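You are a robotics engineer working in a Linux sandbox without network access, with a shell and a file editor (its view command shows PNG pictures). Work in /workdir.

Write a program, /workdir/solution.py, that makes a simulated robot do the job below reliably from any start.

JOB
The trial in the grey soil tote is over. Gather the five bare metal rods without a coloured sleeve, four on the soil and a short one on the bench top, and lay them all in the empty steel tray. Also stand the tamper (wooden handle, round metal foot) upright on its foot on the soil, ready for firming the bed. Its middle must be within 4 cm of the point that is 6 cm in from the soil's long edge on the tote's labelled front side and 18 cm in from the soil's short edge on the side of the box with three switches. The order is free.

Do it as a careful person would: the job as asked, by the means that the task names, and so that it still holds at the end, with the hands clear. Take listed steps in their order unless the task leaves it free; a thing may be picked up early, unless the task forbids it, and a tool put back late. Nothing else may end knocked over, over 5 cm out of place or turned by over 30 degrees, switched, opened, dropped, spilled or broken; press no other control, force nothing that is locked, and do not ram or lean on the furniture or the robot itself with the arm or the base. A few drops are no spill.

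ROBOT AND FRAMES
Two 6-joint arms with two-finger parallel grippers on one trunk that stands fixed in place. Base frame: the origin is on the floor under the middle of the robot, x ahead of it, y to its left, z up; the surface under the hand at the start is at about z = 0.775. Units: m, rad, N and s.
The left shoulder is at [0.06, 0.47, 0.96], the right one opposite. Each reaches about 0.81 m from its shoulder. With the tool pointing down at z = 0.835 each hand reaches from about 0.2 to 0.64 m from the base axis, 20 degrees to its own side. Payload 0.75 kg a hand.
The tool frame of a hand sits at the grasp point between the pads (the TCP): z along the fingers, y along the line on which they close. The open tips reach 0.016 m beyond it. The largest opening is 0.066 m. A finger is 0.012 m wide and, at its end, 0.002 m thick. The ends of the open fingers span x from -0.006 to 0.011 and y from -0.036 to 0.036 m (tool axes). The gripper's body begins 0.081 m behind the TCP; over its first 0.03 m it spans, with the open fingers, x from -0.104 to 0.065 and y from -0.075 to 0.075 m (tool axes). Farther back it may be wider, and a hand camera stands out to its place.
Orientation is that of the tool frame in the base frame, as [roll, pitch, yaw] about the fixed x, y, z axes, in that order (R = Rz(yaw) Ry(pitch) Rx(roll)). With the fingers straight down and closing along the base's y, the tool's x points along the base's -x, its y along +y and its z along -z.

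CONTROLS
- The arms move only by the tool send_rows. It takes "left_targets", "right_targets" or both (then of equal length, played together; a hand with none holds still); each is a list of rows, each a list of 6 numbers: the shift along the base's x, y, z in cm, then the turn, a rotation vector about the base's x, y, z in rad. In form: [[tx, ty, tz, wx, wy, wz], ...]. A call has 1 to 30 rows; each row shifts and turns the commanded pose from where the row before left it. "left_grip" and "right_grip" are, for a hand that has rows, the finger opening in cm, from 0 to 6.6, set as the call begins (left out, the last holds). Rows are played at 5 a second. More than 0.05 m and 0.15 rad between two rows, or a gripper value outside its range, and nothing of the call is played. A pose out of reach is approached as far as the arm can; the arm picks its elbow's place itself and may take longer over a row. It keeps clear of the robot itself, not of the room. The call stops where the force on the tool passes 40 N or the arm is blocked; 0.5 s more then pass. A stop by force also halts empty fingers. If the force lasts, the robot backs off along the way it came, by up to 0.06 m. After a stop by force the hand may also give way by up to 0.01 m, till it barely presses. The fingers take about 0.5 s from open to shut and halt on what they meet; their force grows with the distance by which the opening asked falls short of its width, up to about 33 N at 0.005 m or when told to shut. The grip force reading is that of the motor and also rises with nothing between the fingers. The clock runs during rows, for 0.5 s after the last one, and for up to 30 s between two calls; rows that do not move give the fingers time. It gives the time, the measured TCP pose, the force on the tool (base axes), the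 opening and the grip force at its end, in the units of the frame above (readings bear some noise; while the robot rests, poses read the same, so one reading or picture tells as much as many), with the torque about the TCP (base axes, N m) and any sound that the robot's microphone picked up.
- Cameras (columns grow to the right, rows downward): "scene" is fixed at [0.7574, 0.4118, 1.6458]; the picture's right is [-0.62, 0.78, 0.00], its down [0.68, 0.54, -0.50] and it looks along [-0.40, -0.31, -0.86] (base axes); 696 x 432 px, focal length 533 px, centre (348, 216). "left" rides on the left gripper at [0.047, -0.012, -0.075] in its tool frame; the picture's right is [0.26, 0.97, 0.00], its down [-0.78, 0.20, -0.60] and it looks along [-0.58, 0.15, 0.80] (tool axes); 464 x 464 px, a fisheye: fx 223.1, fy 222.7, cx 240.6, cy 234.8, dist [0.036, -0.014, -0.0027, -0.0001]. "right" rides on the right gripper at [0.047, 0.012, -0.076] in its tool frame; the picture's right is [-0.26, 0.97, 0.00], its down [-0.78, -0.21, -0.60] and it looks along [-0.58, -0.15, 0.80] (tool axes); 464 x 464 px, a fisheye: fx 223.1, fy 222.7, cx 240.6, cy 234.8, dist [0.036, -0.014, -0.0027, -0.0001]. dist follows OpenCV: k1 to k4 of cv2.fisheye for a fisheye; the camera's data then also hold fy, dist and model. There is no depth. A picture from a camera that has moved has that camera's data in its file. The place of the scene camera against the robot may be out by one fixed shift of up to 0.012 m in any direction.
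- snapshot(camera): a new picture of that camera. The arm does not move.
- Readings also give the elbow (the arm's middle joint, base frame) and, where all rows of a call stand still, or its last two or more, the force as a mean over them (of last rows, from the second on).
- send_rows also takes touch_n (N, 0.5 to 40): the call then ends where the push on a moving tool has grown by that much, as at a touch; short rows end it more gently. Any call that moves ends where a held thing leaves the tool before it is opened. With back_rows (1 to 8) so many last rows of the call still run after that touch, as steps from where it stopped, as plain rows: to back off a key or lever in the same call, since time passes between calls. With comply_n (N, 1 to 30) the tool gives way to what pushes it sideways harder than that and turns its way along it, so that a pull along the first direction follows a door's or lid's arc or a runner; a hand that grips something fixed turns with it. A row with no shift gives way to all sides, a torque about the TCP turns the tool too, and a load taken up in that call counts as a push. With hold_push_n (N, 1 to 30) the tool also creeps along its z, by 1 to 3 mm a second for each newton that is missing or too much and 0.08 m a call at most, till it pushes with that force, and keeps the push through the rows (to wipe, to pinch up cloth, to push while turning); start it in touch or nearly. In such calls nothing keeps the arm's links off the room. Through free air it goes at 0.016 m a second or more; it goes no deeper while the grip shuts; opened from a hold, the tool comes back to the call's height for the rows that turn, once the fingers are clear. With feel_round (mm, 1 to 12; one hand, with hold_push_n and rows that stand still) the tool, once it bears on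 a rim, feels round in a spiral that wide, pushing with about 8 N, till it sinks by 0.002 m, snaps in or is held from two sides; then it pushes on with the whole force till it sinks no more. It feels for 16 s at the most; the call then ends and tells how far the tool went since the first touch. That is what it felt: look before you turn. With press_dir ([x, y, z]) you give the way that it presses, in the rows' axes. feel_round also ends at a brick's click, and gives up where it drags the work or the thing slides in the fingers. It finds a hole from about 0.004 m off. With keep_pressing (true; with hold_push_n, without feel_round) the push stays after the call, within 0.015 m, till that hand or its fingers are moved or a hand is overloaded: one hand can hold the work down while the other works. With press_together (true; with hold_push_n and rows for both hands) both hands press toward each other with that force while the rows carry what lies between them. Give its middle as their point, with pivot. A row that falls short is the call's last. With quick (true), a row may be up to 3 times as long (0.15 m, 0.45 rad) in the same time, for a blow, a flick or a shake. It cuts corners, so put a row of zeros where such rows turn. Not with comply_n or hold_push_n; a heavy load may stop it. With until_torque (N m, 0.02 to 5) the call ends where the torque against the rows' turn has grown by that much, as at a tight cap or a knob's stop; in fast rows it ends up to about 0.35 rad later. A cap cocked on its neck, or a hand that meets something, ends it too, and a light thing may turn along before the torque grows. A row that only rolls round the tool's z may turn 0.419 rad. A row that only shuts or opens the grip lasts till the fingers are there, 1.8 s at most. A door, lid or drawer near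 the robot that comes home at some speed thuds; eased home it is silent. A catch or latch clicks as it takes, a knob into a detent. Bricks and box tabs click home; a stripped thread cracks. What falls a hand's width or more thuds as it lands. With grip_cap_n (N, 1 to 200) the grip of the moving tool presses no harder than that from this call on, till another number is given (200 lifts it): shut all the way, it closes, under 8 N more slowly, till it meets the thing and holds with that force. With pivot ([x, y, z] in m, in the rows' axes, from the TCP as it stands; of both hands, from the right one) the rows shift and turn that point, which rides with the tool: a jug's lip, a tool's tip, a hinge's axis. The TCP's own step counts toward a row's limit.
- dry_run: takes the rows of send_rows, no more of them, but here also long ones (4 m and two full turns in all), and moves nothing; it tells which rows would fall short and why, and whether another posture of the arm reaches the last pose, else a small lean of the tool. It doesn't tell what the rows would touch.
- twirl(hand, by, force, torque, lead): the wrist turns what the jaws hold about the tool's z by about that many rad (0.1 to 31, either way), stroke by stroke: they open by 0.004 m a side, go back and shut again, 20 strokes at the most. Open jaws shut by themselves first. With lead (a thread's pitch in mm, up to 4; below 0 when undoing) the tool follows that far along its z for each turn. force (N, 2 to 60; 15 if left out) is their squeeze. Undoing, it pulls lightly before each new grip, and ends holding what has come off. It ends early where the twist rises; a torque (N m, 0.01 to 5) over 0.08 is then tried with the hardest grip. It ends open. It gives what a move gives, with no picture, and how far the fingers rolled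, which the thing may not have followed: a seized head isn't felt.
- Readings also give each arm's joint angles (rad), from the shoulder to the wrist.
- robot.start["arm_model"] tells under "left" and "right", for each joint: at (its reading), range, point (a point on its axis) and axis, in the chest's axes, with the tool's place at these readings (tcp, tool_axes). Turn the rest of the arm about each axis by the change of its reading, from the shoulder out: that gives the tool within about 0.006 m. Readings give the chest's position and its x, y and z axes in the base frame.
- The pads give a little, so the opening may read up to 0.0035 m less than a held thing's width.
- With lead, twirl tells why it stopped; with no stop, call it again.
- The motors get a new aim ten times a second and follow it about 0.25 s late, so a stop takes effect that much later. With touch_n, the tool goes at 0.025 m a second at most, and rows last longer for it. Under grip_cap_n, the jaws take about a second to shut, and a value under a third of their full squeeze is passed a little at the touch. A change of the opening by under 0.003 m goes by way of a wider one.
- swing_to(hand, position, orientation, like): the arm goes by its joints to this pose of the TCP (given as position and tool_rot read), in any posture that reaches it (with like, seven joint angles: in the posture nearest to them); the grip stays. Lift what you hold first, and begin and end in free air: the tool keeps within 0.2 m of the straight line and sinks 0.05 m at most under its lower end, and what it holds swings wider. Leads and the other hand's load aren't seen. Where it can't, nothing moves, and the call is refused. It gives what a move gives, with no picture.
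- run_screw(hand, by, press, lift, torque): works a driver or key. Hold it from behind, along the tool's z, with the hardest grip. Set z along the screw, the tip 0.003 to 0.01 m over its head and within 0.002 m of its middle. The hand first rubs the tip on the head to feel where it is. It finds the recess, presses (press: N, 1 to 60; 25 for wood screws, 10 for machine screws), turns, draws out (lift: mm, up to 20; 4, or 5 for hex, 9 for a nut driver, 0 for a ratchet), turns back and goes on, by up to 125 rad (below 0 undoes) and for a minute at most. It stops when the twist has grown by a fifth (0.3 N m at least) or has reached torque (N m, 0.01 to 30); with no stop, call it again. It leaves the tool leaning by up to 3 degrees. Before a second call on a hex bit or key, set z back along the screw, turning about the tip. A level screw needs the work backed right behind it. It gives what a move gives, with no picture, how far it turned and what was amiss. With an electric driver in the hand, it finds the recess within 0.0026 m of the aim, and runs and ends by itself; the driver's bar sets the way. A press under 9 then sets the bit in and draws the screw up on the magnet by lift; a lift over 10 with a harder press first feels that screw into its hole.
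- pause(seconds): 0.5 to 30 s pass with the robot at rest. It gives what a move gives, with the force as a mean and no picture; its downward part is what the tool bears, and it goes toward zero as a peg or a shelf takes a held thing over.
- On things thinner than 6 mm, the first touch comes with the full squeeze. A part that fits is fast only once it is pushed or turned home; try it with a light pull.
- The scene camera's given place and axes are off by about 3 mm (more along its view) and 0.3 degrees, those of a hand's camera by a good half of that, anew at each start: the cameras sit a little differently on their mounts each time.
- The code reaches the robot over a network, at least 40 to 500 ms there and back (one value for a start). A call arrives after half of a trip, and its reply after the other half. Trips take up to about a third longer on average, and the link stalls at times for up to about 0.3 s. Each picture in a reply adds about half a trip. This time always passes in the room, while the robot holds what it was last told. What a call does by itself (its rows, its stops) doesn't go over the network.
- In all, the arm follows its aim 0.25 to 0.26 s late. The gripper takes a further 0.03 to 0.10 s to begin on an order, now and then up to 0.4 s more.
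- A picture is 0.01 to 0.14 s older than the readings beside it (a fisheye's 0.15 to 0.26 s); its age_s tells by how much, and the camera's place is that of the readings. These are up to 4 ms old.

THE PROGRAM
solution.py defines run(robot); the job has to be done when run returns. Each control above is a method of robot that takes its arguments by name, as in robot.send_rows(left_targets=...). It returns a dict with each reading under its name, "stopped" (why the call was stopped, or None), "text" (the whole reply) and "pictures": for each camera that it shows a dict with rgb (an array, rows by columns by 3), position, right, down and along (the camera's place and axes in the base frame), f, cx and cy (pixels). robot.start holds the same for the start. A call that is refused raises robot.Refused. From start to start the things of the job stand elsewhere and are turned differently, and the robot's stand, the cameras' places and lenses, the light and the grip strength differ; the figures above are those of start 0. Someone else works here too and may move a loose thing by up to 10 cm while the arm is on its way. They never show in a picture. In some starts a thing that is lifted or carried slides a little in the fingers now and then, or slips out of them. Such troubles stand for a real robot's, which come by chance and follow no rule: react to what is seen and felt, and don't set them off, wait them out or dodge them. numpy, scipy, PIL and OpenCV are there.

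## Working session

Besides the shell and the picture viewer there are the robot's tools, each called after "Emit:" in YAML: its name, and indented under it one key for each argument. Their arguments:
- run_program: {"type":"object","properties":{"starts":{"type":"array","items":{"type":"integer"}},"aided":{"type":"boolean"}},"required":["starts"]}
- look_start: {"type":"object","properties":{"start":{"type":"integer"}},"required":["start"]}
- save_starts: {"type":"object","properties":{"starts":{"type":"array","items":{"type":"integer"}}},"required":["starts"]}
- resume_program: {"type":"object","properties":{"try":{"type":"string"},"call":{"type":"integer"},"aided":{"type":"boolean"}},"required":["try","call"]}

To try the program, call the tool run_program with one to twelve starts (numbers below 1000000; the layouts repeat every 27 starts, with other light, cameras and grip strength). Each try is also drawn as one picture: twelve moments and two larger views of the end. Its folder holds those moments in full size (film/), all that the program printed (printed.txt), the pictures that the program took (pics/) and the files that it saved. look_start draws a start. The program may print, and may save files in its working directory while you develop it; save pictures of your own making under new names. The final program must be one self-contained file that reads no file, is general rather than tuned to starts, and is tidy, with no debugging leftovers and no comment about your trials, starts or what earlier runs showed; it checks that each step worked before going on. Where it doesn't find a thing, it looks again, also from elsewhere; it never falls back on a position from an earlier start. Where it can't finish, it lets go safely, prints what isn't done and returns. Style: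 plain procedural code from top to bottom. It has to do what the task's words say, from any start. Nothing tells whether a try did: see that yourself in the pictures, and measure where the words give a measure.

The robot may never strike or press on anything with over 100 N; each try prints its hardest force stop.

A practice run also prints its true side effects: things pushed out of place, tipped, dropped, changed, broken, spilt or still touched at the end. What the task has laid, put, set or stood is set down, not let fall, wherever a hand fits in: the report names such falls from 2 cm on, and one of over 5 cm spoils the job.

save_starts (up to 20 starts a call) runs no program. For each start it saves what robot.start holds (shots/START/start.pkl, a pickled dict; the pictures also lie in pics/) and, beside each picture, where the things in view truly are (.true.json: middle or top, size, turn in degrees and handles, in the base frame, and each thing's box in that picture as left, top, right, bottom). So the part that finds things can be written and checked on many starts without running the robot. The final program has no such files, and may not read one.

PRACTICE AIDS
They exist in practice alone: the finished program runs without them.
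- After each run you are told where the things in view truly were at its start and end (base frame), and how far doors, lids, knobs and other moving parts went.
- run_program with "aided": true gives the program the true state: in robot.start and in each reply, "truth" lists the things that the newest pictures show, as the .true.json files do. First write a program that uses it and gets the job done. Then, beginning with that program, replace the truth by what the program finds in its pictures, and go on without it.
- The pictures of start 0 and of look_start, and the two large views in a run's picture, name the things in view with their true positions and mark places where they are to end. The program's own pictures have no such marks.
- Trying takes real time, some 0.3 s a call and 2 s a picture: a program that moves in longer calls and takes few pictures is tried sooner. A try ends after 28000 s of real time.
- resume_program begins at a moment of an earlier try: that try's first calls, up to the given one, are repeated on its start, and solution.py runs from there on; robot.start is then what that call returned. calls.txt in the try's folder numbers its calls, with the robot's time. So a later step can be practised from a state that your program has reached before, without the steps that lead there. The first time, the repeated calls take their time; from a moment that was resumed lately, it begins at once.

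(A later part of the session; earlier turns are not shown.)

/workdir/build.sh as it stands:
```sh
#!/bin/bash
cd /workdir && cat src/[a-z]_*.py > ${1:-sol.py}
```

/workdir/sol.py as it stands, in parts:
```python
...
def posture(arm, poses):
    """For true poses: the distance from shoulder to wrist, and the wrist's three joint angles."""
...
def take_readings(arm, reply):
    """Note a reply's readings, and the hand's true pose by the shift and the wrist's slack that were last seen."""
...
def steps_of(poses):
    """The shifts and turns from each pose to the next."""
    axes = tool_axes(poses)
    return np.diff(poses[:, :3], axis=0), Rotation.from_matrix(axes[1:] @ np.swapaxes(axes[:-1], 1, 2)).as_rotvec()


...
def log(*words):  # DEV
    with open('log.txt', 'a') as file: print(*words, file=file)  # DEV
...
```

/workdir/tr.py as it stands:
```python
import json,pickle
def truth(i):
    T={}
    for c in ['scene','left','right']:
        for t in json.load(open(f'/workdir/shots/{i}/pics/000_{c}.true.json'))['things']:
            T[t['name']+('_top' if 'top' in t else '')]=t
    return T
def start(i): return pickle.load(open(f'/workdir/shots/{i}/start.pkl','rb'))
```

```bash
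cd /workdir && ls runs | tail -30 && cat runs/015_start16/log.txt | cut -c1-220 | head -120
```

```text
003_start0
004_start2
005_start2
006_start2
007_start0
008_start0
008_start2
009_start2
010_start1
010_start4
010_start5
011_start10
011_start11
011_start12
011_start13
011_start14
011_start15
011_start16
011_start3
011_start6
011_start7
011_start8
011_start9
012_start16
013_start16
014_start16
015_start16
          TRUE top metal rod [375. 376. 789. -92.  88.]
          TRUE thick metal rod [369. 325. 791. -93.  88.]
          TRUE long metal rod [371. 272. 790.  89.  88.]
          TRUE bottom metal rod [371. 214. 789.  91.  88.]
          TRUE short metal rod [372. 161. 789. -90.  90.]
          TRUE soil tamper [ 222. -200.  801.  166.   99.]
  270.2 r n2 [ 270 -550 1080] [0 0 0] L0.392 F [ 1 -1  4] g66.3   
  271.2 l n2 [ 268  579 1080] [0 0 1] L0.395 F [-4 -2 -9] g65.6   
   tote [0.741 0.096 0.   ] 0.59
   tray [0.368 0.255 1.58 ] 0.98
   tray [ 0.368  0.255 -1.562] 0.99
   tamper ([ 228. -140.  812.] [-0.13 -0.98 -0.16]) 0.775 0.55
   in tray ['(367 327 177 L125 w0 s0.87 yy g0.778)', '(380 274 0 L125 w0 s0.81 yy g0.778)', '(375 216 0 L125 w0 s0.79 yy g0.778)', '(372 378 177 L125 w0 s0.79 yy g0.778)', '(368 164 0 L125 w0 s0.75 yy g0.778)'] [True, Tr
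STEP right tamper [ 0.213 -0.239  0.8   -1.7   -0.5   -0.2  ] 6.37
  286.9 r n17 [ 233 -258  898] [-98 -30 -10] L0.329 F [-10  -8   1] g66.3   
      look1 off [-1.9 -7.9 -4.5] slack [-1.6  0.5 -0.5] (18, 19) 
   tamper ([ 230. -138.  812.] [-0.18 -0.97 -0.16]) 0.775 0.64
  290.4 r n6 [ 214 -234  829] [-97 -28 -12] L0.307 F [5 1 7] g66.3   
  291.2 r n2 [ 214 -235  829] [-97 -28 -12] L0.307 F [3 1 7] g66.3   
  291.9 r n2 [ 214 -235  829] [-97 -28 -12] L0.307 F [4 1 6] g66.3   
  292.7 r n2 [ 214 -235  829] [-97 -28 -12] L0.307 F [2 0 6] g66.3   
  293.4 r n2 [ 213 -235  829] [-97 -28 -12] L0.307 F [2 0 7] g66.3   
  294.2 r n5 [ 213 -235  829] [-97 -28 -12] L0.307 F [3 0 6] g66.3   
  295.9 r n6 [ 209 -238  878] [-98 -29 -10] L0.319 F [ -2  -1 -12] g66.3   
SURVEY
  296.9 r n2 [ 210 -238  897] [-98 -29 -10] L0.325 F [ -2  -1 -10] g66.3   
  300.9 r n17 [ 271 -546 1087] [ 0 -1 -5] L0.407 F [ -7   3 -12] g66.3   
  301.9 r n2 [ 273 -552 1081] [ 0  0 -1] L0.398 F [12 -2  9] g66.3   
   tray [ 0.368  0.255 -1.562] 0.98
   tamper ([ 228. -137.  812.] [-0.13 -0.98 -0.16]) 0.775 0.55
   rod (663 -150 -178 L50 w17 s0.47 yn g0.848)
   in tray ['(367 326 177 L125 w0 s0.87 yy g0.778)', '(382 273 0 L125 w0 s0.81 yy g0.778)', '(374 215 0 L125 w0 s0.79 yy g0.778)', '(371 378 177 L125 w0 s0.78 yy g0.778)', '(369 163 0 L125 w0 s0.75 yy g0.778)'] [True, Tr
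STEP right tamper [ 0.213 -0.237  0.798 -1.7   -0.3   -0.2  ] 8.82
  310.6 r n17 [ 226 -249  899] [-97 -16  -7] L0.322 F [10  6  1] g66.3   
  311.6 r n2 [ 227 -250  897] [-97 -18 -11] L0.312 F [12 10 -2] g66.3   
      look2 off [-1.7 -6.4 -2.2] slack [-1.6  0.4 -0.5] (23, 26) 
   tamper ([ 221. -133.  812.] [-0.08 -0.98 -0.16]) 0.775 0.73
  314.8 r n6 [ 216 -235  838] [-97 -17 -13] L0.286 F [2 1 7] g66.3   
  315.5 r n2 [ 216 -235  838] [-97 -17 -13] L0.286 F [4 1 7] g66.3   
  316.3 r n2 [ 216 -235  837] [-97 -17 -13] L0.286 F [3 1 7] g66.3   
  317.0 r n2 [ 216 -235  837] [-97 -17 -13] L0.286 F [2 1 7] g66.3   
  317.8 r n2 [ 215 -235  836] [-97 -17 -13] L0.286 F [2 1 6] g66.3   
  318.5 r n6 [ 215 -235  837] [-97 -17 -13] L0.285 F [2 1 7] g66.3   
  320.3 r n6 [ 211 -238  885] [-98 -18 -11] L0.301 F [ -1   0 -12] g66.3   
SURVEY
  324.4 r n18 [ 270 -544 1087] [ 0 -1 -4] L0.404 F [ -9   5 -10] g66.3   
  325.4 r n2 [ 275 -553 1080] [ 0  0 -1] L0.397 F [12 -3  8] g66.3   
   tray [ 0.368  0.255 -1.562] 0.98
   tamper ([ 228. -139.  812.] [-0.13 -0.98 -0.16]) 0.775 0.57
   rod (663 -150 -176 L50 w17 s0.49 yn g0.848)
   in tray ['(367 326 177 L125 w0 s0.86 yy g0.778)', '(382 273 0 L125 w0 s0.80 yy g0.778)', '(374 215 0 L125 w0 s0.79 yy g0.778)', '(372 378 177 L125 w0 s0.79 yy g0.778)', '(367 163 0 L125 w0 s0.76 yy g0.778)'] [True, Tr
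STEP right tamper [ 0.213 -0.238  0.801 -1.7   -0.6   -0.4  ] 11.38
  333.3 r n19 [ 235 -263  890] [-98 -34 -18] L0.316 F [14  5 -4] g66.3   
  334.2 r n2 [ 238 -262  893] [-97 -35 -23] L0.309 F [13  6 -3] g66.3   
      look3 off [-6.6 -6.8 -2.9] slack [-1.5  0.9  0.1] (16, 21) 
   tamper ([ 235. -134.  812.] [-0.25 -0.96 -0.16]) 0.775 0.7
  337.8 r n6 [ 211 -229  836] [-96 -33 -25] L0.289 F [6 2 4] g66.3   
          TRUE soil tamper [ 209. -199.  800.  162.  100.]
  338.7 r n2 [ 208 -231  829] [-97 -34 -23] L0.287 F [4 1 5] g66.3   
          TRUE soil tamper [ 189. -175.  735.  102.  162.]
  339.5 r n5 [ 208 -231  829] [-97 -34 -23] L0.287 F [3 1 6] g66.3   
  341.2 r n6 [ 201 -236  878] [-99 -35 -21] L0.293 F [ -2  -1 -11] g66.3   
SURVEY
  342.4 r n3 [ 203 -235  908] [-99 -40 -16] L0.323 F [-11  -8  -1] g66.3   
  346.6 r n18 [ 272 -546 1076] [ 0 -1 -4] L0.398 F [ -5   3 -10] g66.3   
  347.5 r n2 [ 273 -552 1082] [ 0  0 -1] L0.398 F [12 -3  9] g66.3   
   tray [ 0.368  0.255 -1.562] 0.99
   tamper ([540. 146. 885.] [ 0.99 -0.02 -0.16]) 0.848 0.29
   in tray ['(367 326 177 L125 w0 s0.86 yy g0.778)', '(381 273 0 L125 w0 s0.81 yy g0.778)', '(374 215 0 L125 w0 s0.79 yy g0.778)', '(371 378 177 L125 w0 s0.78 yy g0.778)', '(368 163 0 L125 w0 s0.75 yy g0.778)'] [True, Tr
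  352.6 l n12 [ 408  256 1050] [-1  1 -5] L0.515 F [-14   9  -8] g65.6   
          TRUE steel tray [370. 252. 787. -90.   0.]
      look4 off [-1.2  6.   3.5] slack [1.2 1.7 3.4] (138, 145) 
   tamper ([554.  69. 848.] [0. 0. 1.]) 0.848 0.3
   in tray ['(371 328 177 L125 w0 s0.91 yy g0.778)', '(388 275 0 L125 w0 s0.84 yy g0.778)', '(370 163 0 L125 w0 s0.81 yy g0.778)', '(388 377 174 L125 w0 s0.80 yy g0.778)', '(391 215 0 L125 w0 s0.76 yy g0.778)'] [True, Tr
  360.2 l n16 [ 534  279 1048] [86  0 -2] L0.579 F [-25   9 -10] g65.6   
          TRUE soil probe [610. 550. 785.   0.   0.]
          TRUE hand rake [843. 495. 796.   0.   0.]
      look5 off [-1.   0.5  1.9] slack [1.4 1.8 3.6] (147, 149) 
   tamper ([545. 135. 885.] [ 0.99 -0.02 -0.16]) 0.848 0.31
   in tray ['(371 327 174 L125 w0 s0.94 yy g0.778)', '(373 163 0 L125 w0 s0.90 yy g0.778)', '(384 274 0 L125 w0 s0.90 yy g0.778)', '(385 215 0 L125 w0 s0.90 yy g0.778)'] [True, True, True, False, True]
  366.5 l n10 [ 362   68 1049] [86 -1 -5] L0.561 F [-13  16 -11] g65.6   
      look6 off [0.7 3.1 0.9] slack [1.2 1.8 3.5] (193, 203) 
   tamper ([560. 109. 848.] [0. 0. 1.]) 0.848 0.27
  373.0 l n14 [ 432  392 1042] [  0   1 -12] L0.500 F [ 5 -2 -3] g65.6   
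  374.2 l n3 [ 433  397 1052] [ 0  0 -6] L0.491 F [18 -4  6] g65.6   
      look7 off [-0.8  5.7  3.1] slack [1.1 1.9 3.5] (46, 52) 
   tamper ([439. 179. 812.] [ 0.94 -0.29 -0.16]) 0.775 0.32
   in tray ['(369 327 177 L125 w0 s0.93 yy g0.778)', '(376 378 177 L125 w0 s0.91 yy g0.778)', '(365 274 0 L125 w0 s0.85 yy g0.778)', '(374 214 0 L125 w0 s0.82 yy g0.778)', '(368 162 0 L125 w0 s0.82 yy g0.778)'] [True, Tr
  379.3 l n6 [ 332  515 1080] [ 0 -1 -2] L0.420 F [15  0  5] g65.6   
  380.6 l n4 [ 267  582 1079] [ 0 -1  0] L0.390 F [12  5  6] g65.6   
  383.4 r n11 [ 427 -256 1050] [ 0 -1 -4] L0.532 F [-18 -11 -10] g66.3   
          TRUE rod rack [ 740. -430.  796.  -90.    0.]
      look8 off [-1.4  0.3  0.1] slack [-3.8  0.5  0.4] (369, 375) 
   tamper ([ 662. -156.  848.] [0. 0. 1.]) 0.848 0.34
  389.2 r n10 [ 429 -549 1049] [ 0  1 -8] L0.497 F [-15   4 -10] g66.3   
          TRUE weighing cup [ 780. -660.  815.  -90.    0.]
      look9 off [-4.2  0.3  1.1] slack [-3.5  0.3  0.5] (405, 416) 
   tamper ([ 463. -494.  812.] [ 0.05  0.99 -0.16]) 0.775 0.43
  395.8 r n15 [ 486 -181 1049] [-86   3  -1] L0.581 F [-24 -16 -13] g66.3   
  397.0 r n3 [ 483 -178 1051] [-86   0  -6] L0.582 F [-11  -6  -5] g66.3   
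      look10 off [-0.3  0.7 -1.4] slack [-3.4  0.7  0.6] (322, 330) 
   tamper ([ 683. -140.  848.] [0. 0. 1.]) 0.848 0.33
  403.2 r n12 [ 338 -441 1071] [-25  -3  -5] L0.430 F [14  3  6] g66.3   
  404.9 r n6 [ 269 -552 1082] [ 0  2 -3] L0.398 F [11 -3  5] g66.3   
  406.9 l n7 [ 429  693 1049] [ 0  0 -5] L0.523 F [-15 -10  -8] g65.6   
      look11 off [-0.8  5.7  3.1] slack [1.1 1.9 3.5] 9 NOT LOCATED
   tamper ([440. 397. 812.] [ 0.99  0.05 -0.16]) 0.775 0.2
  411.0 l n6 [ 300  604 1073] [ 0  0 -1] L0.411 F [12  8  4] g65.6   
  412.2 l n3 [ 269  578 1083] [0 0 0] L0.392 F [9 8 7] g65.6   
```

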